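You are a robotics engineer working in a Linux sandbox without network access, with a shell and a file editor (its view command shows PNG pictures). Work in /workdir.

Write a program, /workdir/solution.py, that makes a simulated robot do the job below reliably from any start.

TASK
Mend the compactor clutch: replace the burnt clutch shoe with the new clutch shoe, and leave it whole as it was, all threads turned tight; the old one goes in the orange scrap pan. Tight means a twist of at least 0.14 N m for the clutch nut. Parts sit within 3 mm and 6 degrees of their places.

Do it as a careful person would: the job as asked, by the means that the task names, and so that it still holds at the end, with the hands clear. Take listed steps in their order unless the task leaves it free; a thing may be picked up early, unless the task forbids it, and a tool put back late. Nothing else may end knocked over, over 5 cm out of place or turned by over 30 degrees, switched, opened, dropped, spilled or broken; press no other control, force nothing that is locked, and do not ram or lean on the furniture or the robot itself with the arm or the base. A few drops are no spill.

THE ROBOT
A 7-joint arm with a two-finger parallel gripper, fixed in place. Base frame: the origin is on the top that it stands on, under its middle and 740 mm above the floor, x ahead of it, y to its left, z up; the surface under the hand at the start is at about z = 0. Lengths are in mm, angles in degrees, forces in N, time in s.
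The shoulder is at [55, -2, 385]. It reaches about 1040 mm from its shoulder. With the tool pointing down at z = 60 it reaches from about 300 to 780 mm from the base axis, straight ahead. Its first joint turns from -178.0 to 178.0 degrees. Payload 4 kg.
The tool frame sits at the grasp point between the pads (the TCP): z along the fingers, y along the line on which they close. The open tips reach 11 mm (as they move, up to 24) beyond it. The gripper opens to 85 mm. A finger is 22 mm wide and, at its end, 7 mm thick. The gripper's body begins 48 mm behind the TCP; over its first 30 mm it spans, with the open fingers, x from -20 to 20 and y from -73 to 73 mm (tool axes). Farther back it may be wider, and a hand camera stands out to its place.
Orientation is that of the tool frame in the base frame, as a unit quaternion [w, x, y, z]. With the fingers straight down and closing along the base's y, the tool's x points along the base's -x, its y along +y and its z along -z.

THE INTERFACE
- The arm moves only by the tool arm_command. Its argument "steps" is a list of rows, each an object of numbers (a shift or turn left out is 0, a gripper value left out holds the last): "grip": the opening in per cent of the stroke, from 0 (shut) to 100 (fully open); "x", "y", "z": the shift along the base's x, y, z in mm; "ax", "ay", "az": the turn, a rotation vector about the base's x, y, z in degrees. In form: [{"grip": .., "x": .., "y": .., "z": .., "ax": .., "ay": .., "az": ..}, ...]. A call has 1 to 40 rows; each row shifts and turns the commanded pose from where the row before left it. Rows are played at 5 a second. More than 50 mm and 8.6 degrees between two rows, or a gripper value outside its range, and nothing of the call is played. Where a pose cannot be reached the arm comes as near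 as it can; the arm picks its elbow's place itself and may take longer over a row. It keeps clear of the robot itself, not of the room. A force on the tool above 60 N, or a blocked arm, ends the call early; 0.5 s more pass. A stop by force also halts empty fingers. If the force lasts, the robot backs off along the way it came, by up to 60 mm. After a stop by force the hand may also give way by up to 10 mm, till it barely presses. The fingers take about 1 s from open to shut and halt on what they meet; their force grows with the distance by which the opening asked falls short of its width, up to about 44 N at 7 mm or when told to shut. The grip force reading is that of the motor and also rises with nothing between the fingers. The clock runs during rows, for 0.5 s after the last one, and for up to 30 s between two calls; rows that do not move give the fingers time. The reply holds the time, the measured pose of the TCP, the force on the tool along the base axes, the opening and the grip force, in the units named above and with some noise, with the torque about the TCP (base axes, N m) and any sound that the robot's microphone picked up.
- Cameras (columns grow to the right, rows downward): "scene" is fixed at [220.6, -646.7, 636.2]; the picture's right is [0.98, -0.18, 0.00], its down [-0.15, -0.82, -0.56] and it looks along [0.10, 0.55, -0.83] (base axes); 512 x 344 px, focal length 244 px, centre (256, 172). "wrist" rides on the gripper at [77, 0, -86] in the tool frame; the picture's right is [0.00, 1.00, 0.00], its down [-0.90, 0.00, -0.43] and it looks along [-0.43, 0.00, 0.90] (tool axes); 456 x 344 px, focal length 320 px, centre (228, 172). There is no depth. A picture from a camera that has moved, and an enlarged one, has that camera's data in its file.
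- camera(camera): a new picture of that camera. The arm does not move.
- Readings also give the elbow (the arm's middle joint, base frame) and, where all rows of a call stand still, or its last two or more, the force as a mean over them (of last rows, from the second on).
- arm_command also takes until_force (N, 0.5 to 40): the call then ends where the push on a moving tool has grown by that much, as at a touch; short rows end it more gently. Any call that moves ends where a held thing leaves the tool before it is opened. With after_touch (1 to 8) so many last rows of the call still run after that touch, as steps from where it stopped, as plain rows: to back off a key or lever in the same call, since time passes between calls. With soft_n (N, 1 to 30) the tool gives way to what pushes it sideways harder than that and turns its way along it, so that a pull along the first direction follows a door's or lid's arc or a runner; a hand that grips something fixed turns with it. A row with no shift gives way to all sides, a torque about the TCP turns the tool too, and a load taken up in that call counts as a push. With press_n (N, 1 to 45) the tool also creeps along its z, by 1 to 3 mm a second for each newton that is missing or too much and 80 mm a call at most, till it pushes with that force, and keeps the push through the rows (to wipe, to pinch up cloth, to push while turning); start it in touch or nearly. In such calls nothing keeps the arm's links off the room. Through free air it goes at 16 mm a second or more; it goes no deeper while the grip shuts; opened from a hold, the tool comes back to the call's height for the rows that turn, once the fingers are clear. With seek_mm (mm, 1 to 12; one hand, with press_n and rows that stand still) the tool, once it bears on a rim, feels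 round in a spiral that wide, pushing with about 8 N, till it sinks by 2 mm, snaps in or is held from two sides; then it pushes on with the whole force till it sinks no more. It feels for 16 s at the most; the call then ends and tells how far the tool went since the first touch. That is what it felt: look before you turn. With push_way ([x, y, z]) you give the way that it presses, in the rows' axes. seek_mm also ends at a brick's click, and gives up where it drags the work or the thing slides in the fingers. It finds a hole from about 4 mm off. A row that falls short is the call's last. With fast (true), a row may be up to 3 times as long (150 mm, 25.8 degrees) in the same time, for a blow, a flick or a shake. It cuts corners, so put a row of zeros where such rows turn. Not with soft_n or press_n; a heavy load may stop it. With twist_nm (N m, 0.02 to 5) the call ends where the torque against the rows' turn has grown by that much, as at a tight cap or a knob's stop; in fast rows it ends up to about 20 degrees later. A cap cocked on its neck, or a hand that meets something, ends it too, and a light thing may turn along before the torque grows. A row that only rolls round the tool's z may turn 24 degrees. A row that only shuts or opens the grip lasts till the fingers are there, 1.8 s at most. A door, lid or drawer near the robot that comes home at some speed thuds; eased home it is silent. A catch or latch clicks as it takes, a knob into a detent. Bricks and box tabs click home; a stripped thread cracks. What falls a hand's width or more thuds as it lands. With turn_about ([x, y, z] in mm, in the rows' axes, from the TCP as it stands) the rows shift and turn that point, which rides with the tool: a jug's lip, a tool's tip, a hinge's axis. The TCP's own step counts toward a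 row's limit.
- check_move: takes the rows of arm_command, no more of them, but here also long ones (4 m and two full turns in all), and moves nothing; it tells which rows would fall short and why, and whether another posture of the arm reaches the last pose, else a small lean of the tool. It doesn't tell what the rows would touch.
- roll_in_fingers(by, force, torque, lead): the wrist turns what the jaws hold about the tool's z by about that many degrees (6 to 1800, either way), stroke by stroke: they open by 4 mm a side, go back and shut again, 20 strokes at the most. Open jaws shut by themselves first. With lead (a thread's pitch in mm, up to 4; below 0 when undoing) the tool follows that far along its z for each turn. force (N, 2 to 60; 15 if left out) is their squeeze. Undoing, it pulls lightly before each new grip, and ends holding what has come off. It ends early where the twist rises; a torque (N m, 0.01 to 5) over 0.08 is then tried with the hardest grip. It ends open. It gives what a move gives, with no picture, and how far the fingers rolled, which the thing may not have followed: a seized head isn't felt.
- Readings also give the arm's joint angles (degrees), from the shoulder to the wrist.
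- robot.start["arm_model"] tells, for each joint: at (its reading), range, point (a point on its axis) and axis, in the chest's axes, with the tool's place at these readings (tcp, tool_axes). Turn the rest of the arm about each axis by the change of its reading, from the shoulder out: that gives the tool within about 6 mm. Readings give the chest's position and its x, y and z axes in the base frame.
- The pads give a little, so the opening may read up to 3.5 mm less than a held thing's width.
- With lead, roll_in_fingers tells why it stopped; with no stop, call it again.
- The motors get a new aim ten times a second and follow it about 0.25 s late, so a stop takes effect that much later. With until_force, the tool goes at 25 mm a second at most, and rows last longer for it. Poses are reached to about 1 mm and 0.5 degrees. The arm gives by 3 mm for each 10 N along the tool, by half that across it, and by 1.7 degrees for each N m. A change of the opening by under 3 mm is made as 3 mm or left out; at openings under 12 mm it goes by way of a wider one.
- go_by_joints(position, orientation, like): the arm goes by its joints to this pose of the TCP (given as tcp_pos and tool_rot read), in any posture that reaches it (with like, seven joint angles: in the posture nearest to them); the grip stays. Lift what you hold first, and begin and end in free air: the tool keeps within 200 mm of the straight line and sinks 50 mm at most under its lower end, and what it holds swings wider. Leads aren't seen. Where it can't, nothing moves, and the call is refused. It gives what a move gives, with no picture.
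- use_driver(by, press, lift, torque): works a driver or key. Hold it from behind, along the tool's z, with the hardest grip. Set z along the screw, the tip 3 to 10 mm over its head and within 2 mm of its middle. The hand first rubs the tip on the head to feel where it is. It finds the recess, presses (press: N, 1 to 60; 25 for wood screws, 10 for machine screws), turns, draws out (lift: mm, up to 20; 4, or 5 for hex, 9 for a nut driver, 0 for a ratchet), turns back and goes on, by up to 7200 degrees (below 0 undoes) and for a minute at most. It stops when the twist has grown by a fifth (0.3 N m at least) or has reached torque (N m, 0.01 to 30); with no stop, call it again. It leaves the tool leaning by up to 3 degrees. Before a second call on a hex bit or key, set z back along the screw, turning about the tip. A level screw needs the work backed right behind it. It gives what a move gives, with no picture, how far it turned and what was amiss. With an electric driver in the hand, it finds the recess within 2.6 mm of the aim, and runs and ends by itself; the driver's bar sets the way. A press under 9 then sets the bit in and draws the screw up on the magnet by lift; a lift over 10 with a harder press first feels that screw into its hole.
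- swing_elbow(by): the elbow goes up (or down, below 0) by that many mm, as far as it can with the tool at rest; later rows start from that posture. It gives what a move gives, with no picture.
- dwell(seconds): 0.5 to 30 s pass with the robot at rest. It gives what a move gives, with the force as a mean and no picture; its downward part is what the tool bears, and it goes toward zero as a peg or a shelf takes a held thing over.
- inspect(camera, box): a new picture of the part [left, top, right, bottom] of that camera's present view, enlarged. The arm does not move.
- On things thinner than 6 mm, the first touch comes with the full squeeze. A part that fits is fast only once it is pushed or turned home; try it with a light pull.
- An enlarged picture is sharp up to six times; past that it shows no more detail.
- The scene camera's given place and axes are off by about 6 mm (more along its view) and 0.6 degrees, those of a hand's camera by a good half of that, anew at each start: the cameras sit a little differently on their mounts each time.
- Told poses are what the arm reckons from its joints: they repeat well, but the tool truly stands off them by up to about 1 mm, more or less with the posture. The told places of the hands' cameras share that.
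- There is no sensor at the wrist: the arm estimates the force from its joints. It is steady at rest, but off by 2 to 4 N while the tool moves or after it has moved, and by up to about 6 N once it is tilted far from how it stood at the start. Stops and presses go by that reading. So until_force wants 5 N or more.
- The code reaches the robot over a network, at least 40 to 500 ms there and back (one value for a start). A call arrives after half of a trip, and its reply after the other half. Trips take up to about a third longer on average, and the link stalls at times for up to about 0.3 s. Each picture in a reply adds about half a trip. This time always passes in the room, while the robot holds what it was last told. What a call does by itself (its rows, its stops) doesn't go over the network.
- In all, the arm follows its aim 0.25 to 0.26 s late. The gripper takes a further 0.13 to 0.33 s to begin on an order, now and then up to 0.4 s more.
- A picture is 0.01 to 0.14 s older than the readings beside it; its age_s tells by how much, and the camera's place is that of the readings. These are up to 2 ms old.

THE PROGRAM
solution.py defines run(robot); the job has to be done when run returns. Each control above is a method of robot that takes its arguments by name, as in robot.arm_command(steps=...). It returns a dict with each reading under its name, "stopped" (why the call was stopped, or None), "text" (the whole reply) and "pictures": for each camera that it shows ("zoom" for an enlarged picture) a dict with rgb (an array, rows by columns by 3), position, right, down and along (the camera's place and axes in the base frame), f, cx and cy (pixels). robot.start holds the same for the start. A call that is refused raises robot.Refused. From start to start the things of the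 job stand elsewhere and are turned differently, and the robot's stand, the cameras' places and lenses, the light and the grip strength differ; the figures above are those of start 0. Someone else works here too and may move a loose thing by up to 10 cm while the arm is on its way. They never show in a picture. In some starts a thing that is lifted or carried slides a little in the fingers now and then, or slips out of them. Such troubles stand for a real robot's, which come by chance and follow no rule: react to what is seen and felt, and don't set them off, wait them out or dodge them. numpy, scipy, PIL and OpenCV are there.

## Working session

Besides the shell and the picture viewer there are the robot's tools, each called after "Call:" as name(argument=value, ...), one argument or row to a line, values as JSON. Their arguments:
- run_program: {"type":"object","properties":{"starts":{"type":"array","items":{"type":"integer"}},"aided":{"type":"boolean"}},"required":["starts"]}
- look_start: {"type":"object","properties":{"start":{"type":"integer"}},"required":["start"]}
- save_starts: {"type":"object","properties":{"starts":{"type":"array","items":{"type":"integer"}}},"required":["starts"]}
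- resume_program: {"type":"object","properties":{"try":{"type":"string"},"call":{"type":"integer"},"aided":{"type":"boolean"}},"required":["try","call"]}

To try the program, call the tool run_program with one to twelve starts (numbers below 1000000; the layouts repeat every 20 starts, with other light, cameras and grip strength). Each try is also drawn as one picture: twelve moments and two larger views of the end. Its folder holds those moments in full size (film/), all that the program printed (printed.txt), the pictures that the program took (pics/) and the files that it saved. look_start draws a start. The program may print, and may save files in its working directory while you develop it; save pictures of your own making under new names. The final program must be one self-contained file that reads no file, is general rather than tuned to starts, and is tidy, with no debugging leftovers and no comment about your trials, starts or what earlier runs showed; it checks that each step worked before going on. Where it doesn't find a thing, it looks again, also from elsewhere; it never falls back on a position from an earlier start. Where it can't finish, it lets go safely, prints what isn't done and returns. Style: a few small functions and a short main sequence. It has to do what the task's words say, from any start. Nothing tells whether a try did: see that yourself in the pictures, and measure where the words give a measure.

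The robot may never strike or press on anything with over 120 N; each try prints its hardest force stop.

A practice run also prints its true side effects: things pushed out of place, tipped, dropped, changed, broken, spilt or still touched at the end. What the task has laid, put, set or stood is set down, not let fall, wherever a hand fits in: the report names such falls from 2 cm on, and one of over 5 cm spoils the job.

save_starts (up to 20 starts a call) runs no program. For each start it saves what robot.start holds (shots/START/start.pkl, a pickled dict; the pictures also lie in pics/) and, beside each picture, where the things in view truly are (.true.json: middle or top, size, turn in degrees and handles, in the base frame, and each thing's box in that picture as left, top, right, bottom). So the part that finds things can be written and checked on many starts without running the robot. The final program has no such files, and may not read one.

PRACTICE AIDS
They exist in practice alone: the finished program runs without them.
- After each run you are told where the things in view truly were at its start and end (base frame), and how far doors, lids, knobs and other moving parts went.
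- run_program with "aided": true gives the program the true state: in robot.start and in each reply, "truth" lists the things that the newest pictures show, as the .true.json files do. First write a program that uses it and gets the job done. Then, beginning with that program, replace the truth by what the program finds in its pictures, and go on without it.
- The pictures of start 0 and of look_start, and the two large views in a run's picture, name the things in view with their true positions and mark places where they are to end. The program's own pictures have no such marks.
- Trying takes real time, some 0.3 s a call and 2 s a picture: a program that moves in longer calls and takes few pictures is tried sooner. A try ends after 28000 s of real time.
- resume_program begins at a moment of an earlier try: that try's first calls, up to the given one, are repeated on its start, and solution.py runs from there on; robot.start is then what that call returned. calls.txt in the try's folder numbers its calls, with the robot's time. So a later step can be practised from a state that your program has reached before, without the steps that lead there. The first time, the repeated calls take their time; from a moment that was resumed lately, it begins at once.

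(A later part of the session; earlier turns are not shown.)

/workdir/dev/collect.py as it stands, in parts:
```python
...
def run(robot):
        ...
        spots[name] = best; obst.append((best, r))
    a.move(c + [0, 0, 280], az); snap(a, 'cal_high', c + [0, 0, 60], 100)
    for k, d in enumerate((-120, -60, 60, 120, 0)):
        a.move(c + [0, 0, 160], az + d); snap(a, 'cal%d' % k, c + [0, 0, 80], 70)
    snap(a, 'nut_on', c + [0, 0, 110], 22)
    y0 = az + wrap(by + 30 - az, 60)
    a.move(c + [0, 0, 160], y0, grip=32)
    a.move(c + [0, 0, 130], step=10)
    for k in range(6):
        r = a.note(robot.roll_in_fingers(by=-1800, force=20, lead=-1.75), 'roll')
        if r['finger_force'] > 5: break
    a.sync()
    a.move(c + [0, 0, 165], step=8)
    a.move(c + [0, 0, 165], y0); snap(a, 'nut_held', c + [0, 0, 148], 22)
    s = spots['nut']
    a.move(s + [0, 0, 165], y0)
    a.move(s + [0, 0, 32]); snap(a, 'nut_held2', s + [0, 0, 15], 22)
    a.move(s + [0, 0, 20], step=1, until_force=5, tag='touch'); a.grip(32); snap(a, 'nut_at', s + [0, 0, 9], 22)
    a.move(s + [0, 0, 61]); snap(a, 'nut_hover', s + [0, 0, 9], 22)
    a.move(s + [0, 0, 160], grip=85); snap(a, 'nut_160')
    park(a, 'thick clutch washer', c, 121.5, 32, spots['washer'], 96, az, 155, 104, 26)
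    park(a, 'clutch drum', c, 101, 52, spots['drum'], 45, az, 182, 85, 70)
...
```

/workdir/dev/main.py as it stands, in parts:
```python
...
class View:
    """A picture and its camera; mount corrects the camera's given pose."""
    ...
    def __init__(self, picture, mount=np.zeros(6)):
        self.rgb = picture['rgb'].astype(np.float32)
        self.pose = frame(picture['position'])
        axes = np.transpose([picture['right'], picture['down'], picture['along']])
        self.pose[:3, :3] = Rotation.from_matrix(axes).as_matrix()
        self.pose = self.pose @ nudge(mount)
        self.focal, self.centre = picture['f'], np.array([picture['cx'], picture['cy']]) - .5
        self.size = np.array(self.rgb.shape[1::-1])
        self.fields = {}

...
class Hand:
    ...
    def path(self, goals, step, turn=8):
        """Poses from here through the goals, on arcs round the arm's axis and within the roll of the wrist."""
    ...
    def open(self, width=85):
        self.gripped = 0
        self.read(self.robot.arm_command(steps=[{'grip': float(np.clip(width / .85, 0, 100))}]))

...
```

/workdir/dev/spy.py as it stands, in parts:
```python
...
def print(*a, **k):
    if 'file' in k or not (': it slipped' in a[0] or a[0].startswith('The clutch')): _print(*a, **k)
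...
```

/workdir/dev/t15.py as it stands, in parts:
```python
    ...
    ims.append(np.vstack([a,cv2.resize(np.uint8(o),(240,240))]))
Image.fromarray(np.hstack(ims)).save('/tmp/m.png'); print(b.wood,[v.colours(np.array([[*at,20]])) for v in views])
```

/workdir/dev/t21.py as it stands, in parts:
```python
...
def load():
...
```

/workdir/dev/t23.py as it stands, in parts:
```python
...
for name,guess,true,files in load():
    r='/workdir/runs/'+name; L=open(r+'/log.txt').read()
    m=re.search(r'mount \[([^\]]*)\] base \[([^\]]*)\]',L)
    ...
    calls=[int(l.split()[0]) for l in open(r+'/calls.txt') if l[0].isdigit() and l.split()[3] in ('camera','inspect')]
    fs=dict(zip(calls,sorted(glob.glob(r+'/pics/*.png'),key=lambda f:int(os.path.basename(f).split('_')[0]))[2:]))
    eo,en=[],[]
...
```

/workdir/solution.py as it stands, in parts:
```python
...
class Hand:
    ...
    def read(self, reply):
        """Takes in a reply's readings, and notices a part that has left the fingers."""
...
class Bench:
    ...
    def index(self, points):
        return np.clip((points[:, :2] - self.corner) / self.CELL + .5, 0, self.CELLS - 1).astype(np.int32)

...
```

Call:
run_program(
  starts=[1000,1001,1002,1003,1004,1005,1006,1007,1008,1009],
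)

```text
start 1000: the program ran to its end; ended at 818 s after 248 calls; force stops 0; side effects: none; picture: runs/036_start1000/film.png
truly, at the start (base frame, mm): clutch shoe middle [386.0, -422.0, 9.0], turned -71.0 degrees; clutch drum middle [219.0, -488.0, 71.0], turned 135.0 degrees; thick clutch washer middle [219.0, -488.0, 100.0], turned 135.0 degrees; clutch nut middle [219.0, -488.0, 109.0], turned 135.0 degrees; orange scrap pan top [294.0, -303.0, 4.0], turned 135.0 degrees; clutch leaflet middle [62.0, -672.0, 133.0], turned 122.0 degrees
truly, at the end (base frame, mm): clutch drum middle [219.0, -488.0, 71.0], turned 135.0 degrees; thick clutch washer middle [219.0, -489.0, 100.0], turned 134.0 degrees; clutch nut middle [219.0, -488.0, 109.0], turned 7.0 degrees; burnt clutch shoe middle [293.0, -308.0, 13.0], turned -105.0 degrees; orange scrap pan top [294.0, -303.0, 4.0], turned 135.0 degrees; clutch leaflet middle [62.0, -672.0, 133.0], turned 122.0 degrees; orange scrap pan middle [294.0, -303.0, 15.0], turned 135.0 degrees
The clutch has its new shoe, the nut is tight and the burnt shoe is in the pan.

start 1001: the program ran to its end; ended at 822 s after 256 calls; force stops 0; side effects: none; picture: runs/036_start1001/film.png
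truly, at the start (base frame, mm): clutch shoe middle [526.0, 129.0, 9.0], turned -94.0 degrees; clutch drum middle [450.0, 240.0, 71.0], turned 0.0 degrees; thick clutch washer middle [450.0, 240.0, 100.0], turned 0.0 degrees; clutch nut middle [450.0, 240.0, 109.0], turned 0.0 degrees; orange scrap pan top [680.0, 260.0, 4.0], turned 0.0 degrees
truly, at the end (base frame, mm): clutch drum middle [450.0, 240.0, 71.0], turned -1.0 degrees; thick clutch washer middle [450.0, 240.0, 100.0], turned 0.0 degrees; clutch nut middle [450.0, 240.0, 109.0], turned -132.0 degrees; burnt clutch shoe middle [679.0, 262.0, 13.0], turned 120.0 degrees; orange scrap pan top [680.0, 260.0, 4.0], turned 0.0 degrees; clutch leaflet middle [416.0, 476.0, 133.0], turned 9.0 degrees; orange scrap pan middle [680.0, 260.0, 15.0], turned 0.0 degrees
keeper plate: the keeper plate has moved
The clutch has its new shoe, the nut is tight and the burnt shoe is in the pan.

start 1002: the program ran to its end; ended at 884 s after 267 calls; force stops 0; side effects: none; picture: runs/036_start1002/film.png
truly, at the start (base frame, mm): clutch shoe middle [415.0, -166.0, 9.0], turned 41.0 degrees; clutch drum middle [325.0, -382.0, 71.0], turned 135.0 degrees; thick clutch washer middle [325.0, -382.0, 100.0], turned 135.0 degrees; clutch nut middle [325.0, -382.0, 109.0], turned 135.0 degrees; orange scrap pan top [149.0, -233.0, 4.0], turned 135.0 degrees; clutch leaflet middle [122.0, -526.0, 133.0], turned 132.0 degrees; orange scrap pan middle [149.0, -233.0, 15.0], turned 135.0 degrees
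truly, at the end (base frame, mm): clutch drum middle [325.0, -382.0, 71.0], turned 134.0 degrees; thick clutch washer middle [326.0, -382.0, 100.0], turned 82.0 degrees; clutch nut middle [325.0, -382.0, 109.0], turned 40.0 degrees; burnt clutch shoe middle [168.0, -256.0, 13.0], turned -75.0 degrees; orange scrap pan top [149.0, -233.0, 4.0], turned 135.0 degrees; clutch leaflet middle [122.0, -526.0, 133.0], turned 132.0 degrees; orange scrap pan middle [149.0, -233.0, 15.0], turned 135.0 degrees
washer: the fingers missed it
The clutch has its new shoe, the nut is tight and the burnt shoe is in the pan.

start 1003: the program ran to its end; ended at 738 s after 255 calls; force stops 0; side effects: none; picture: runs/036_start1003/film.png
truly, at the start (base frame, mm): clutch shoe middle [198.0, -207.0, 9.0], turned -81.0 degrees; clutch drum middle [184.0, -453.0, 71.0], turned 135.0 degrees; thick clutch washer middle [184.0, -453.0, 100.0], turned 135.0 degrees; clutch nut middle [184.0, -453.0, 109.0], turned 135.0 degrees; orange scrap pan top [7.0, -304.0, 4.0], turned 135.0 degrees
truly, at the end (base frame, mm): clutch drum middle [184.0, -453.0, 71.0], turned 134.0 degrees; thick clutch washer middle [185.0, -453.0, 100.0], turned 135.0 degrees; clutch nut middle [184.0, -453.0, 109.0], turned 36.0 degrees; burnt clutch shoe middle [5.0, -307.0, 13.0], turned -106.0 degrees; orange scrap pan top [7.0, -304.0, 4.0], turned 135.0 degrees; clutch leaflet middle [-21.0, -606.0, 133.0], turned 128.0 degrees; orange scrap pan middle [7.0, -304.0, 15.0], turned 135.0 degrees
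The clutch has its new shoe, the nut is tight and the burnt shoe is in the pan.

start 1004: the program ran to its end; ended at 812 s after 294 calls; force stops 0; side effects: none; picture: runs/036_start1004/film.png
truly, at the start (base frame, mm): clutch shoe middle [558.0, 488.0, 9.0], turned -45.0 degrees; clutch drum middle [290.0, 417.0, 71.0], turned 45.0 degrees; thick clutch washer middle [290.0, 417.0, 100.0], turned 45.0 degrees; clutch nut middle [290.0, 417.0, 109.0], turned 45.0 degrees; orange scrap pan top [438.0, 594.0, 4.0], turned 45.0 degrees
truly, at the end (base frame, mm): clutch drum middle [290.0, 417.0, 71.0], turned 76.0 degrees; thick clutch washer middle [291.0, 417.0, 100.0], turned 106.0 degrees; clutch nut middle [290.0, 417.0, 109.0], turned -155.0 degrees; burnt clutch shoe middle [424.0, 574.0, 13.0], turned -104.0 degrees; orange scrap pan top [438.0, 594.0, 4.0], turned 45.0 degrees; clutch leaflet middle [70.0, 570.0, 133.0], turned 48.0 degrees; orange scrap pan middle [438.0, 594.0, 15.0], turned 45.0 degrees
nut: it slipped out of the fingers
washer: it slipped out of the fingers
drum: it slipped out of the fingers
The clutch has its new shoe, the nut is tight and the burnt shoe is in the pan.

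start 1005: the program ran to its end; ended at 769 s after 276 calls; force stops 0; side effects: none; picture: runs/036_start1005/film.png
truly, at the start (base frame, mm): clutch shoe middle [562.0, -172.0, 9.0], turned -55.0 degrees; clutch drum middle [500.0, -10.0, 71.0], turned 0.0 degrees; thick clutch washer middle [500.0, -10.0, 100.0], turned 0.0 degrees; clutch nut middle [500.0, -10.0, 109.0], turned 0.0 degrees; orange scrap pan top [730.0, 10.0, 4.0], turned 0.0 degrees; clutch leaflet middle [453.0, 247.0, 133.0], turned 7.0 degrees
truly, at the end (base frame, mm): clutch drum middle [500.0, -10.0, 71.0], turned 0.0 degrees; thick clutch washer middle [501.0, -10.0, 100.0], turned 1.0 degrees; clutch nut middle [500.0, -10.0, 109.0], turned -175.0 degrees; burnt clutch shoe middle [730.0, 13.0, 13.0], turned 120.0 degrees; orange scrap pan top [730.0, 10.0, 4.0], turned 0.0 degrees; clutch leaflet middle [453.0, 247.0, 133.0], turned 7.0 degrees; orange scrap pan middle [730.0, 10.0, 15.0], turned 0.0 degrees
burnt shoe: the scrap pan has moved
The clutch has its new shoe, the nut is tight and the burnt shoe is in the pan.

start 1006: the program ran to its end; ended at 1239 s after 502 calls; force stops 0; side effects: none; picture: runs/036_start1006/film.png
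truly, at the start (base frame, mm): clutch shoe middle [265.0, -300.0, 9.0], turned -86.0 degrees; clutch drum middle [290.0, -488.0, 71.0], turned 135.0 degrees; thick clutch washer middle [290.0, -488.0, 100.0], turned 135.0 degrees; clutch nut middle [290.0, -488.0, 109.0], turned 135.0 degrees; orange scrap pan top [113.0, -339.0, 4.0], turned 135.0 degrees; clutch leaflet middle [64.0, -566.0, 133.0], turned 133.0 degrees; orange scrap pan middle [113.0, -339.0, 15.0], turned 135.0 degrees; drive belt box middle [-293.0, -364.0, 35.0], turned 139.0 degrees
truly, at the end (base frame, mm): clutch drum middle [290.0, -487.0, 71.0], turned 136.0 degrees; thick clutch washer middle [290.0, -489.0, 100.0], turned 136.0 degrees; clutch nut middle [290.0, -488.0, 109.0], turned 14.0 degrees; burnt clutch shoe middle [111.0, -341.0, 13.0], turned -105.0 degrees; orange scrap pan top [113.0, -339.0, 4.0], turned 135.0 degrees; clutch leaflet middle [63.0, -566.0, 133.0], turned 133.0 degrees; orange scrap pan middle [113.0, -339.0, 15.0], turned 135.0 degrees
keeper plate: it slipped out of the fingers
keeper plate: it slipped out of the fingers
nut: the nut has moved
nut: something is in the way of the fingers
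nut: the nut has moved
nut: something is in the way of the fingers
nut: something is in the way of the fingers
nut: the nut has moved
nut: something is in the way of the fingers
nut: something is in the way of the fingers
The clutch has its new shoe, the nut is tight and the burnt shoe is in the pan.

start 1007: the program ran to its end; ended at 772 s after 255 calls; force stops 0; side effects: none; picture: runs/036_start1007/film.png
truly, at the start (base frame, mm): clutch shoe middle [466.0, -132.0, 9.0], turned 28.0 degrees; clutch drum middle [361.0, -346.0, 71.0], turned 135.0 degrees; thick clutch washer middle [361.0, -346.0, 100.0], turned 135.0 degrees; clutch nut middle [361.0, -346.0, 109.0], turned 135.0 degrees; orange scrap pan top [184.0, -198.0, 4.0], turned 135.0 degrees; clutch leaflet middle [184.0, -548.0, 133.0], turned 137.0 degrees
truly, at the end (base frame, mm): clutch drum middle [360.0, -347.0, 71.0], turned 135.0 degrees; thick clutch washer middle [361.0, -346.0, 100.0], turned 137.0 degrees; clutch nut middle [361.0, -346.0, 109.0], turned 30.0 degrees; burnt clutch shoe middle [202.0, -221.0, 13.0], turned -75.0 degrees; orange scrap pan top [184.0, -198.0, 4.0], turned 135.0 degrees; clutch leaflet middle [184.0, -548.0, 133.0], turned 137.0 degrees; orange scrap pan middle [184.0, -198.0, 15.0], turned 135.0 degrees
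The clutch has its new shoe, the nut is tight and the burnt shoe is in the pan.

start 1008: the program ran to its end; ended at 827 s after 265 calls; force stops 0; side effects: none; picture: runs/036_start1008/film.png
truly, at the start (base frame, mm): clutch shoe middle [618.0, 81.0, 9.0], turned 95.0 degrees; clutch drum middle [450.0, 240.0, 71.0], turned 0.0 degrees; thick clutch washer middle [450.0, 240.0, 100.0], turned 0.0 degrees; clutch nut middle [450.0, 240.0, 109.0], turned 0.0 degrees; orange scrap pan top [680.0, 260.0, 4.0], turned 0.0 degrees
truly, at the end (base frame, mm): clutch drum middle [450.0, 241.0, 71.0], turned 0.0 degrees; thick clutch washer middle [450.0, 241.0, 100.0], turned 0.0 degrees; clutch nut middle [450.0, 240.0, 109.0], turned 113.0 degrees; burnt clutch shoe middle [681.0, 254.0, 13.0], turned 90.0 degrees; orange scrap pan top [680.0, 260.0, 4.0], turned 0.0 degrees; clutch leaflet middle [532.0, 471.0, 133.0], turned -5.0 degrees; orange scrap pan middle [680.0, 260.0, 15.0], turned 0.0 degrees
burnt shoe: it slipped out of the fingers
The clutch has its new shoe, the nut is tight and the burnt shoe is in the pan.

start 1009: the program ran to its end; ended at 763 s after 251 calls; force stops 0; side effects: none; picture: runs/036_start1009/film.png
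truly, at the start (base frame, mm): clutch shoe middle [426.0, -126.0, 9.0], turned -156.0 degrees; clutch drum middle [361.0, -346.0, 71.0], turned 135.0 degrees; thick clutch washer middle [361.0, -346.0, 100.0], turned 135.0 degrees; orange scrap pan top [184.0, -198.0, 4.0], turned 135.0 degrees
truly, at the end (base frame, mm): clutch drum middle [361.0, -347.0, 71.0], turned 136.0 degrees; thick clutch washer middle [361.0, -347.0, 100.0], turned 136.0 degrees; clutch nut middle [361.0, -346.0, 109.0], turned 26.0 degrees; burnt clutch shoe middle [210.0, -201.0, 13.0], turned 1.0 degrees; orange scrap pan top [185.0, -197.0, 4.0], turned 136.0 degrees; clutch leaflet middle [134.0, -459.0, 133.0], turned 140.0 degrees; orange scrap pan middle [185.0, -197.0, 15.0], turned 136.0 degrees
burnt shoe: it slipped out of the fingers
The clutch has its new shoe, the nut is tight and the burnt shoe is in the pan.
```

```bash
cd /workdir; head -8 runs/036_start1006/calls.txt; ls runs/036_start1006; cat > dev/t24.py <<'E'
"""Montage of the last close view of the new shoe on its pins, and of the nut at the end."""
import sys,glob,os,json,numpy as np,cv2
from cases import pic
from main import *
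tiles=[]
for r in sys.argv[1:]:
    files=sorted(glob.glob(r+'/pics/*zoom.png'),key=lambda f:int(os.path.basename(f).split('_')[0]))
    last=json.load(open(files[-1][:-4]+'.json')); a=np.array(last['along']); p=np.array(last['position'])
    best=None
    for f in files[20:]:
        d=json.load(open(f[:-4]+'.json')); v=View(dict(d,rgb=np.zeros((344,456,3))))
        ray=v.pose[:3,:3]@np.r_[(v.size/2-v.centre)/v.focal,1]; at=v.pose[:3,3]+ray*(53-v.pose[2,3])/ray[2]
        vl=View(dict(last,rgb=np.zeros((344,456,3)))); rl=vl.pose[:3,:3]@np.r_[(vl.size/2-vl.centre)/vl.focal,1]; c=vl.pose[:3,3]+rl*(109-vl.pose[2,3])/rl[2]
        if 30<norm((at-c)[:2])<55 and 235<v.pose[2,3]<247 and 560<v.focal<760: best=f
    im=[cv2.resize(cv2.imread(f),(285,215),interpolation=cv2.INTER_AREA) for f in (best or files[-1],files[-1])]
    t=np.vstack(im); cv2.putText(t,r.split('start')[1],(4,18),0,.6,(0,255,255),2); tiles.append(t)
while len(tiles)%5: tiles.append(tiles[0]*0)
cv2.imwrite('/tmp/m.png',np.vstack([np.hstack(tiles[k:k+5]) for k in range(0,len(tiles),5)]))
E
cd dev; python t24.py ../runs/036_start100*
```

```text
1 0.1 s camera
2 0.3 s inspect
3 4.1 s arm_command
4 4.2 s camera
5 4.4 s inspect
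6 7.4 s go_by_joints
7 8.8 s arm_command
8 8.9 s inspect
calls.txt
film
film.png
pics
printed.txt
solution.py
```

View /tmp/m.png

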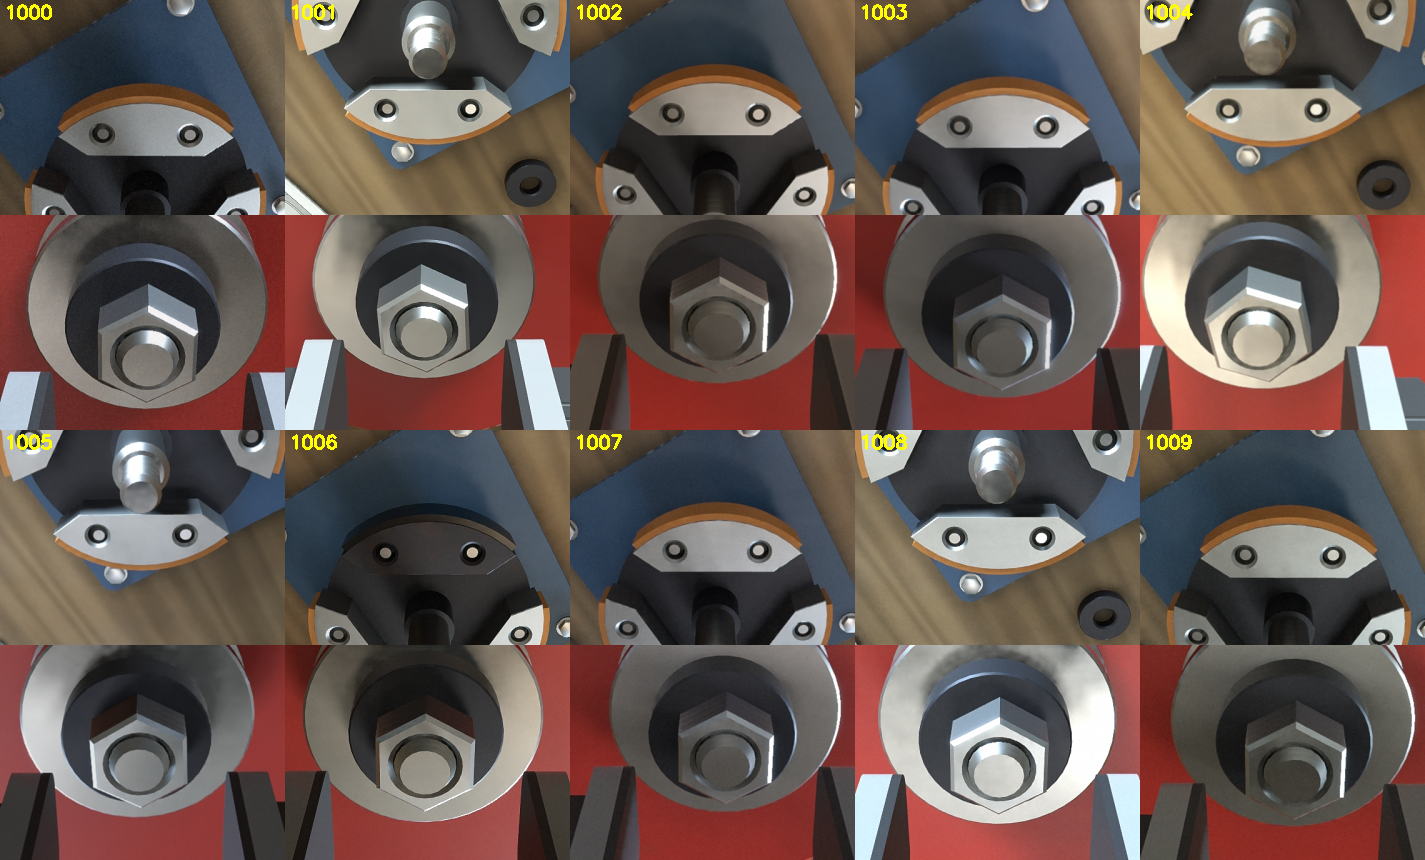

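```bash
cd /workdir/dev; cat > t25.py <<'E'
"""t25.py run from to [every] : montage of a run's pictures by call number"""
import sys,glob,os,json,numpy as np,cv2
r='/workdir/runs/'+sys.argv[1]; a,b=int(sys.argv[2]),int(sys.argv[3]); ev=int(sys.argv[4]) if len(sys.argv)>4 else 1
calls=[int(l.split()[0]) for l in open(r+'/calls.txt') if l[0].isdigit() and l.split()[3] in ('camera','inspect')]
files=sorted(glob.glob(r+'/pics/*.png'),key=lambda f:int(os.path.basename(f).split('_')[0]))[2:]
print(len(calls),len(files))
T=[]
for c,f in [(c,f) for c,f in zip(calls,files) if a<=c<=b][::ev]:
    t=cv2.resize(cv2.imread(f),(200,151),interpolation=cv2.INTER_AREA); cv2.putText(t,str(c),(4,16),0,.55,(0,255,255),2); T.append(t)
while len(T)%7: T.append(T[0]*0)
cv2.imwrite('/tmp/m.png',np.vstack([np.hstack(T[k:k+7]) for k in range(0,len(T),7)]))
E
python t25.py 036_start1006 130 260
```

```text
156 156
```

View /tmp/m.png

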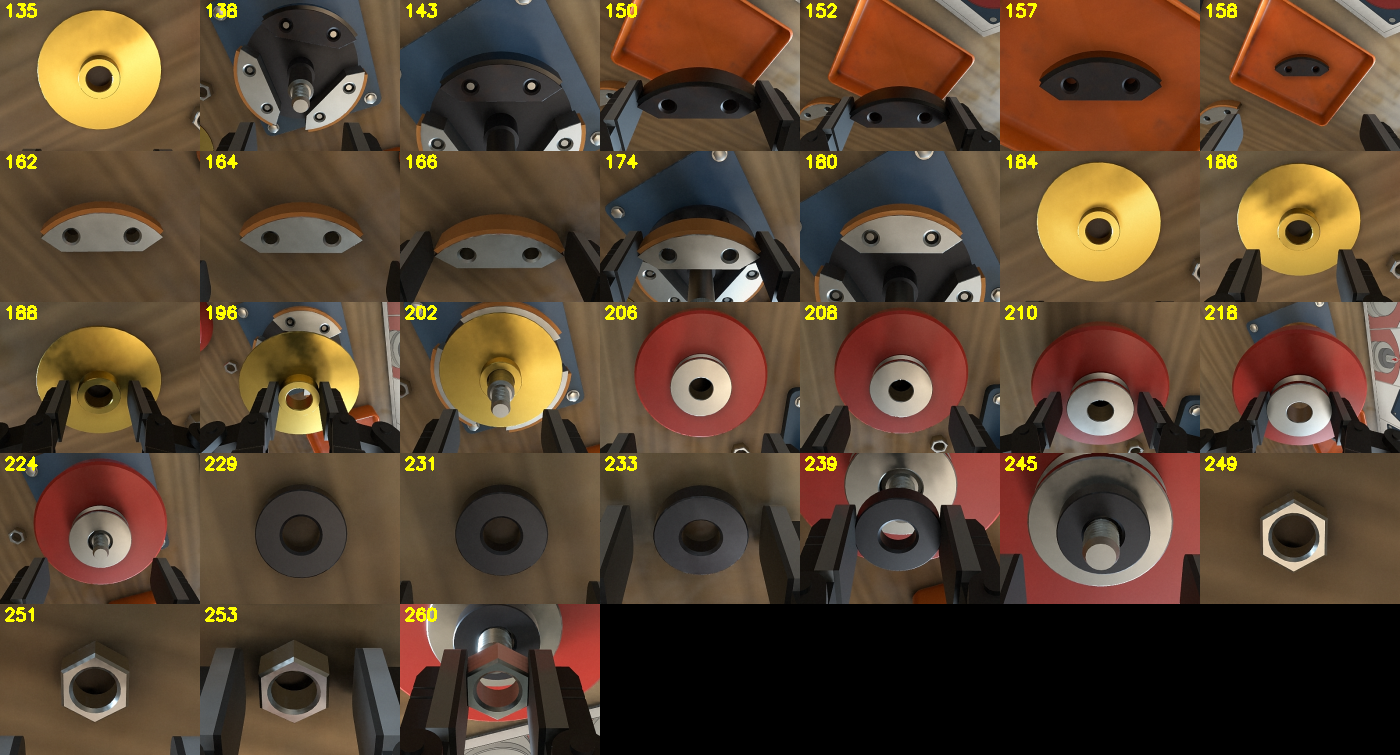

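```bash
cd /workdir/dev; sed -n 258,275p ../runs/036_start1006/calls.txt | tr '\n' ';'; python t25.py 036_start1006 260 420 2
```

```text
258 583.6 s arm_command;259 584.6 s arm_command;260 584.7 s inspect;261 586.0 s arm_command;262 587.0 s arm_command;263 588.9 s arm_command;264 613.3 s roll_in_fingers;265 614.7 s arm_command;266 615.6 s arm_command;267 615.7 s inspect;268 617.9 s arm_command;269 617.9 s camera;270 618.5 s inspect;271 619.4 s check_move;272 621.4 s arm_command;273 623.0 s arm_command;274 623.1 s inspect;275 627.7 s arm_command;156 156
```

View /tmp/m.png

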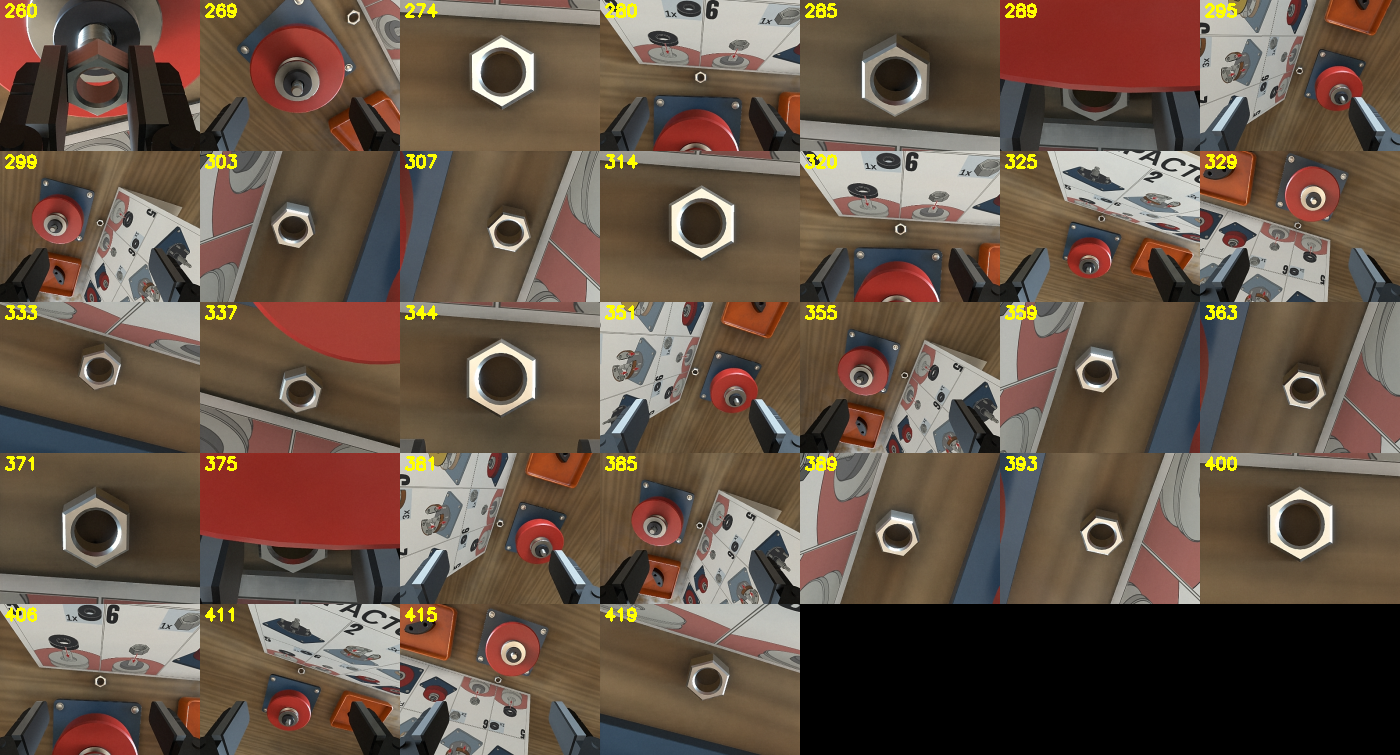

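```bash
cd /workdir; cat > dev/x_nut.py <<'E'
import numpy as np
def run(robot):
    def show(tag, r=None):
        if r: print(tag, r['tcp_pos'], r['force'], r['grip_width'], r['stopped'], [l for l in r['text'].split('\n') if 'roll' in l or 'stroke' in l or 'heard' in l or 'since' in l])
        T = robot.camera(camera='wrist')['truth']
        print('   ', [(t['name'][-6:], t['centre'], t['foot_top_z'], t['tilt'], t['yaw']) for t in T if 'centre' in t and t['name'] in ('clutch nut', 'thick clutch washer')])
    show('start', robot.start)
    print(robot.start['joint angles'])
    for k in range(4):
        show('roll', robot.roll_in_fingers(by=120, lead=1.75, force=20, torque=.3))
E
cp dev/x_nut.py solution.py
```

```text
(no output)
```

Call:
resume_program(
  try="036_start1006",
  call=263,
  aided=true,
)

```text
start 1006: the program ran to its end; ended at 638 s after 9 calls; force stops 0; side effects: none; picture: runs/037_start1006/film.png
truly, at the start (base frame, mm): clutch shoe middle [265.0, -300.0, 9.0], turned -86.0 degrees; clutch drum middle [290.0, -488.0, 71.0], turned 135.0 degrees; thick clutch washer middle [290.0, -488.0, 100.0], turned 135.0 degrees; clutch nut middle [290.0, -488.0, 109.0], turned 135.0 degrees; orange scrap pan top [113.0, -339.0, 4.0], turned 135.0 degrees; clutch leaflet middle [64.0, -566.0, 133.0], turned 133.0 degrees; orange scrap pan middle [113.0, -339.0, 15.0], turned 135.0 degrees; drive belt box middle [-293.0, -364.0, 35.0], turned 139.0 degrees
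truly, at the end (base frame, mm): clutch drum middle [290.0, -487.0, 71.0], turned 136.0 degrees; thick clutch washer middle [290.0, -489.0, 100.0], turned 136.0 degrees; clutch nut middle [290.0, -488.0, 118.0], turned -65.0 degrees; clutch leaflet middle [64.0, -566.0, 133.0], turned 133.0 degrees; orange scrap pan middle [113.0, -339.0, 15.0], turned 135.0 degrees
start [290.7, -488.3, 142.2] [-0.6, 0.9, -0.5] 18.9 stopped in row 7: the force on the tool changed by as much as was asked; the commanded pose now lies on the row's line, as far along as the tool got []
    [('washer', [290.0, -489.0, 100.0], [96.0, 104.0], 0, 136.0), ('ch nut', [290.0, -488.0, 121.0], [116.0, 127.0], 1, 55.0)]
[-72.4, 48.7, -13.0, 85.5, 13.1, 47.2, 80.0]
roll [291.6, -488.9, 141.2] [-2.6, 1.3, 0.3] 29.2 None ['fingers rolled: 120.0', 'strokes: 2']
    [('washer', [290.0, -489.0, 100.0], [96.0, 104.0], 0, 136.0), ('ch nut', [290.0, -488.0, 120.0], [114.0, 125.0], 0, -66.0)]
roll [289.6, -487.7, 141.5] [-2.3, 1.7, -0.3] 29.2 None ['fingers rolled: 120.0', 'strokes: 2']
    [('washer', [290.0, -489.0, 100.0], [96.0, 104.0], 0, 136.0), ('ch nut', [290.0, -488.0, 119.0], [114.0, 124.0], 0, 175.0)]
roll [290.5, -487.9, 140.6] [-1.2, 1.6, 0.2] 29.2 None ['fingers rolled: 120.0', 'strokes: 2']
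    [('washer', [290.0, -489.0, 100.0], [96.0, 104.0], 0, 136.0), ('ch nut', [290.0, -488.0, 119.0], [113.0, 124.0], 0, 55.0)]
roll [291.4, -488.3, 140.0] [-1.4, 1.4, 0.2] 29.2 None ['fingers rolled: 120.0', 'strokes: 2']
    [('washer', [290.0, -489.0, 100.0], [96.0, 104.0], 0, 136.0), ('ch nut', [290.0, -488.0, 118.0], [113.0, 123.0], 0, -65.0)]
```

```bash
cd /workdir; python - <<'E'
s=open('dev/x_nut.py').read()
s=s[:s.index('    for k in range(4)')]+'''    r = robot.roll_in_fingers(by=1800, lead=1.75, force=20, torque=.3); show('roll', r); print(r['joint angles'])
'''
open('solution.py','w').write(s)
E
```

```text
(no output)
```

Call:
resume_program(
  try="036_start1006",
  call=263,
  aided=true,
)

```text
start 1006: the program ran to its end; ended at 654 s after 3 calls; force stops 0; side effects: none; picture: runs/038_start1006/film.png
truly, at the start (base frame, mm): clutch shoe middle [265.0, -300.0, 9.0], turned -86.0 degrees; clutch drum middle [290.0, -488.0, 71.0], turned 135.0 degrees; thick clutch washer middle [290.0, -488.0, 100.0], turned 135.0 degrees; clutch nut middle [290.0, -488.0, 109.0], turned 135.0 degrees; orange scrap pan top [113.0, -339.0, 4.0], turned 135.0 degrees; clutch leaflet middle [64.0, -566.0, 133.0], turned 133.0 degrees; orange scrap pan middle [113.0, -339.0, 15.0], turned 135.0 degrees; drive belt box middle [-293.0, -364.0, 35.0], turned 139.0 degrees
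truly, at the end (base frame, mm): clutch drum middle [290.0, -487.0, 71.0], turned 136.0 degrees; thick clutch washer middle [290.0, -489.0, 100.0], turned 136.0 degrees; clutch nut middle [290.0, -488.0, 115.0], turned 125.0 degrees; clutch leaflet middle [64.0, -566.0, 133.0], turned 133.0 degrees; orange scrap pan middle [113.0, -339.0, 15.0], turned 135.0 degrees
start [290.7, -488.3, 142.2] [-0.6, 0.9, -0.5] 18.9 stopped in row 7: the force on the tool changed by as much as was asked; the commanded pose now lies on the row's line, as far along as the tool got []
    [('washer', [290.0, -489.0, 100.0], [96.0, 104.0], 0, 136.0), ('ch nut', [290.0, -488.0, 121.0], [116.0, 127.0], 1, 55.0)]
[-72.4, 48.7, -13.0, 85.5, 13.1, 47.2, 80.0]
roll [290.3, -487.1, 136.0] [-1.6, 1.0, -0.9] 29.2 None ['fingers rolled: 1010.0', 'strokes: 6']
    [('washer', [290.0, -489.0, 100.0], [96.0, 104.0], 0, 136.0), ('ch nut', [290.0, -488.0, 115.0], [110.0, 121.0], 0, 125.0)]
[-35.6, 59.6, 55.7, 86.5, -52.6, 63.6, -162.0]
```

```bash
cd /workdir; python - <<'E'
s=open('dev/x_nut.py').read()
s=s[:s.index('    for k in range(4)')]
open('solution.py','w').write(s)
E
grep -h "roll t" runs/03[3-5]_*/log.txt | sed -e 's/.*w=/w=/' -e 's/ff=.*q=\[[^]]*\]//' -e 's/[0-9.]\+/N/g' | cut -c1-150 | sort | uniq -c; for r in runs/03[345]_*; do grep -A12 "^insert nut" $r/log.txt | grep -E "arm_|roll t" | grep -B1 -m1 "roll t" | sed -e 's/.*\] roll=/roll=/' -e 's/ lean.*q=\[[^]]*\]//' -e 's/STOP.*touch//' | tr '\n' ' ' | cut -c1-110; echo; done | head -40
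```

```text
     70 w=N   ['fingers rolled: -N', 'strokes: N']
     70 w=N   ['fingers rolled: N', 'strokes: N']
     35 w=N  STOP:it has come off its thread and is still held ['fingers rolled: -N', 'strokes: N']
      1 w=N  STOP:the grip shut on nothing ['fingers rolled: N', 'strokes: N']
     35 w=N  STOP:the twist at the wrist rose to the torque asked for ['fingers rolled: N', 'strokes: N']
roll=1   roll=160  ['fingers rolled: 920.0', 'strokes: 6'] 

roll=-60   roll=150  ['fingers rolled: 870.0', 'strokes: 6'] 

roll=75   roll=155  ['fingers rolled: 1000.0', 'strokes: 6'] 

roll=-0   roll=150  ['fingers rolled: 930.0', 'strokes: 6'] 

roll=15   roll=154  ['fingers rolled: 940.0', 'strokes: 6'] 

roll=-15   roll=144  ['fingers rolled: 920.0', 'strokes: 6'] 

roll=90   roll=159  ['fingers rolled: 1010.0', 'strokes: 6'] 

roll=59   roll=149  ['fingers rolled: 990.0', 'strokes: 6'] 

roll=-46   roll=154  ['fingers rolled: 880.0', 'strokes: 6'] 

roll=75   roll=144  ['fingers rolled: 1010.0', 'strokes: 6'] 

roll=76   roll=145  ['fingers rolled: 1010.0', 'strokes: 6'] 

roll=74   roll=144  ['fingers rolled: 1010.0', 'strokes: 6'] 

roll=60   roll=150  ['fingers rolled: 990.0', 'strokes: 6'] 

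roll=-45   roll=155  ['fingers rolled: 880.0', 'strokes: 6'] 

roll=-45   roll=155  ['fingers rolled: 880.0', 'strokes: 6'] 

roll=91   roll=150  ['fingers rolled: 1020.0', 'strokes: 6'] 

roll=-44   roll=156  ['fingers rolled: 880.0', 'strokes: 6'] 

roll=75   roll=144  ['fingers rolled: 1010.0', 'strokes: 6'] 

roll=-45   roll=155  ['fingers rolled: 880.0', 'strokes: 6'] 

roll=-30   roll=150  ['fingers rolled: 900.0', 'strokes: 6'] 
```

Call:
resume_program(
  try="036_start1006",
  call=264,
  aided=true,
)

```text
start 1006: the program ran to its end; ended at 613 s after 1 calls; force stops 0; side effects: none; picture: runs/039_start1006/film.png
truly, at the start (base frame, mm): clutch shoe middle [265.0, -300.0, 9.0], turned -86.0 degrees; clutch drum middle [290.0, -488.0, 71.0], turned 135.0 degrees; thick clutch washer middle [290.0, -488.0, 100.0], turned 135.0 degrees; clutch nut middle [290.0, -488.0, 109.0], turned 135.0 degrees; orange scrap pan top [113.0, -339.0, 4.0], turned 135.0 degrees; clutch leaflet middle [64.0, -566.0, 133.0], turned 133.0 degrees; orange scrap pan middle [113.0, -339.0, 15.0], turned 135.0 degrees; drive belt box middle [-293.0, -364.0, 35.0], turned 139.0 degrees
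truly, at the end (base frame, mm): clutch drum middle [290.0, -487.0, 71.0], turned 136.0 degrees; thick clutch washer middle [290.0, -489.0, 100.0], turned 136.0 degrees; clutch nut middle [213.0, -561.0, 5.0], turned -43.0 degrees; burnt clutch shoe middle [111.0, -341.0, 13.0], turned -105.0 degrees; orange scrap pan top [113.0, -339.0, 4.0], turned 135.0 degrees; clutch leaflet middle [64.0, -566.0, 133.0], turned 133.0 degrees; orange scrap pan middle [113.0, -339.0, 15.0], turned 135.0 degrees
start [288.3, -491.1, 142.0] [-2.3, 1.3, 1.7] 0.0 the grip shut on nothing ['fingers rolled: 290.0', 'strokes: 2']
    [('washer', [290.0, -489.0, 100.0], [96.0, 104.0], 0, 136.0), ('ch nut', [213.0, -561.0, 5.0], [0.0, 11.0], 0, -43.0)]
[-56.1, 48.3, 15.7, 86.0, -15.9, 47.8, -7.0]
```

```bash
cd /workdir; python - <<'E'
s=open('dev/x_nut.py').read()
s=s[:s.index('    for k in range(4)')]+'''    for k in range(6):
        show('turn', robot.arm_command(steps=[{'az': -10}] * 4, press_n=5))
        r = robot.arm_command(steps=[{'z': 1}] * 5, until_force=6); show('pull', r)
        if not r['stopped']: robot.arm_command(steps=[{'z': -1}] * 9, until_force=6)
        else: break
'''
s=s.replace("if 'centre' in t and t['name'] in ('clutch nut', 'thick clutch washer')","if t['name']=='clutch nut' and 'centre' in t").replace("r['stopped'], [l","(r['stopped'] or '')[:30], [l")
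open('solution.py','w').write(s)
E
```

```text
(no output)
```

Call:
resume_program(
  try="036_start1006",
  call=263,
  aided=true,
)

```text
start 1006: the program ran to its end; ended at 593 s after 5 calls; force stops 0; side effects: clutch nut is still touched; picture: runs/040_start1006/film.png
truly, at the start (base frame, mm): clutch shoe middle [265.0, -300.0, 9.0], turned -86.0 degrees; clutch drum middle [290.0, -488.0, 71.0], turned 135.0 degrees; thick clutch washer middle [290.0, -488.0, 100.0], turned 135.0 degrees; clutch nut middle [290.0, -488.0, 109.0], turned 135.0 degrees; orange scrap pan top [113.0, -339.0, 4.0], turned 135.0 degrees; clutch leaflet middle [64.0, -566.0, 133.0], turned 133.0 degrees; orange scrap pan middle [113.0, -339.0, 15.0], turned 135.0 degrees; drive belt box middle [-293.0, -364.0, 35.0], turned 139.0 degrees
truly, at the end (base frame, mm): clutch drum middle [290.0, -487.0, 71.0], turned 136.0 degrees; thick clutch washer middle [290.0, -489.0, 100.0], turned 136.0 degrees; clutch nut middle [290.0, -488.0, 120.0], turned 15.0 degrees; burnt clutch shoe middle [111.0, -341.0, 13.0], turned -105.0 degrees; clutch leaflet middle [64.0, -566.0, 133.0], turned 133.0 degrees; orange scrap pan middle [113.0, -339.0, 15.0], turned 135.0 degrees
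start [290.7, -488.3, 142.2] [-0.6, 0.9, -0.5] 18.9 stopped in row 7: the force on []
    [('ch nut', [290.0, -488.0, 121.0], [116.0, 127.0], 1, 55.0)]
[-72.4, 48.7, -13.0, 85.5, 13.1, 47.2, 80.0]
turn [290.7, -488.0, 140.7] [-3.7, 4.0, 5.1] 18.9  []
    [('ch nut', [290.0, -488.0, 120.0], [114.0, 125.0], 0, 15.0)]
pull [290.7, -488.0, 140.7] [-2.7, 2.2, 0.3] 18.9 stopped in row 5: the force on []
    [('ch nut', [290.0, -488.0, 120.0], [114.0, 125.0], 0, 15.0)]
```

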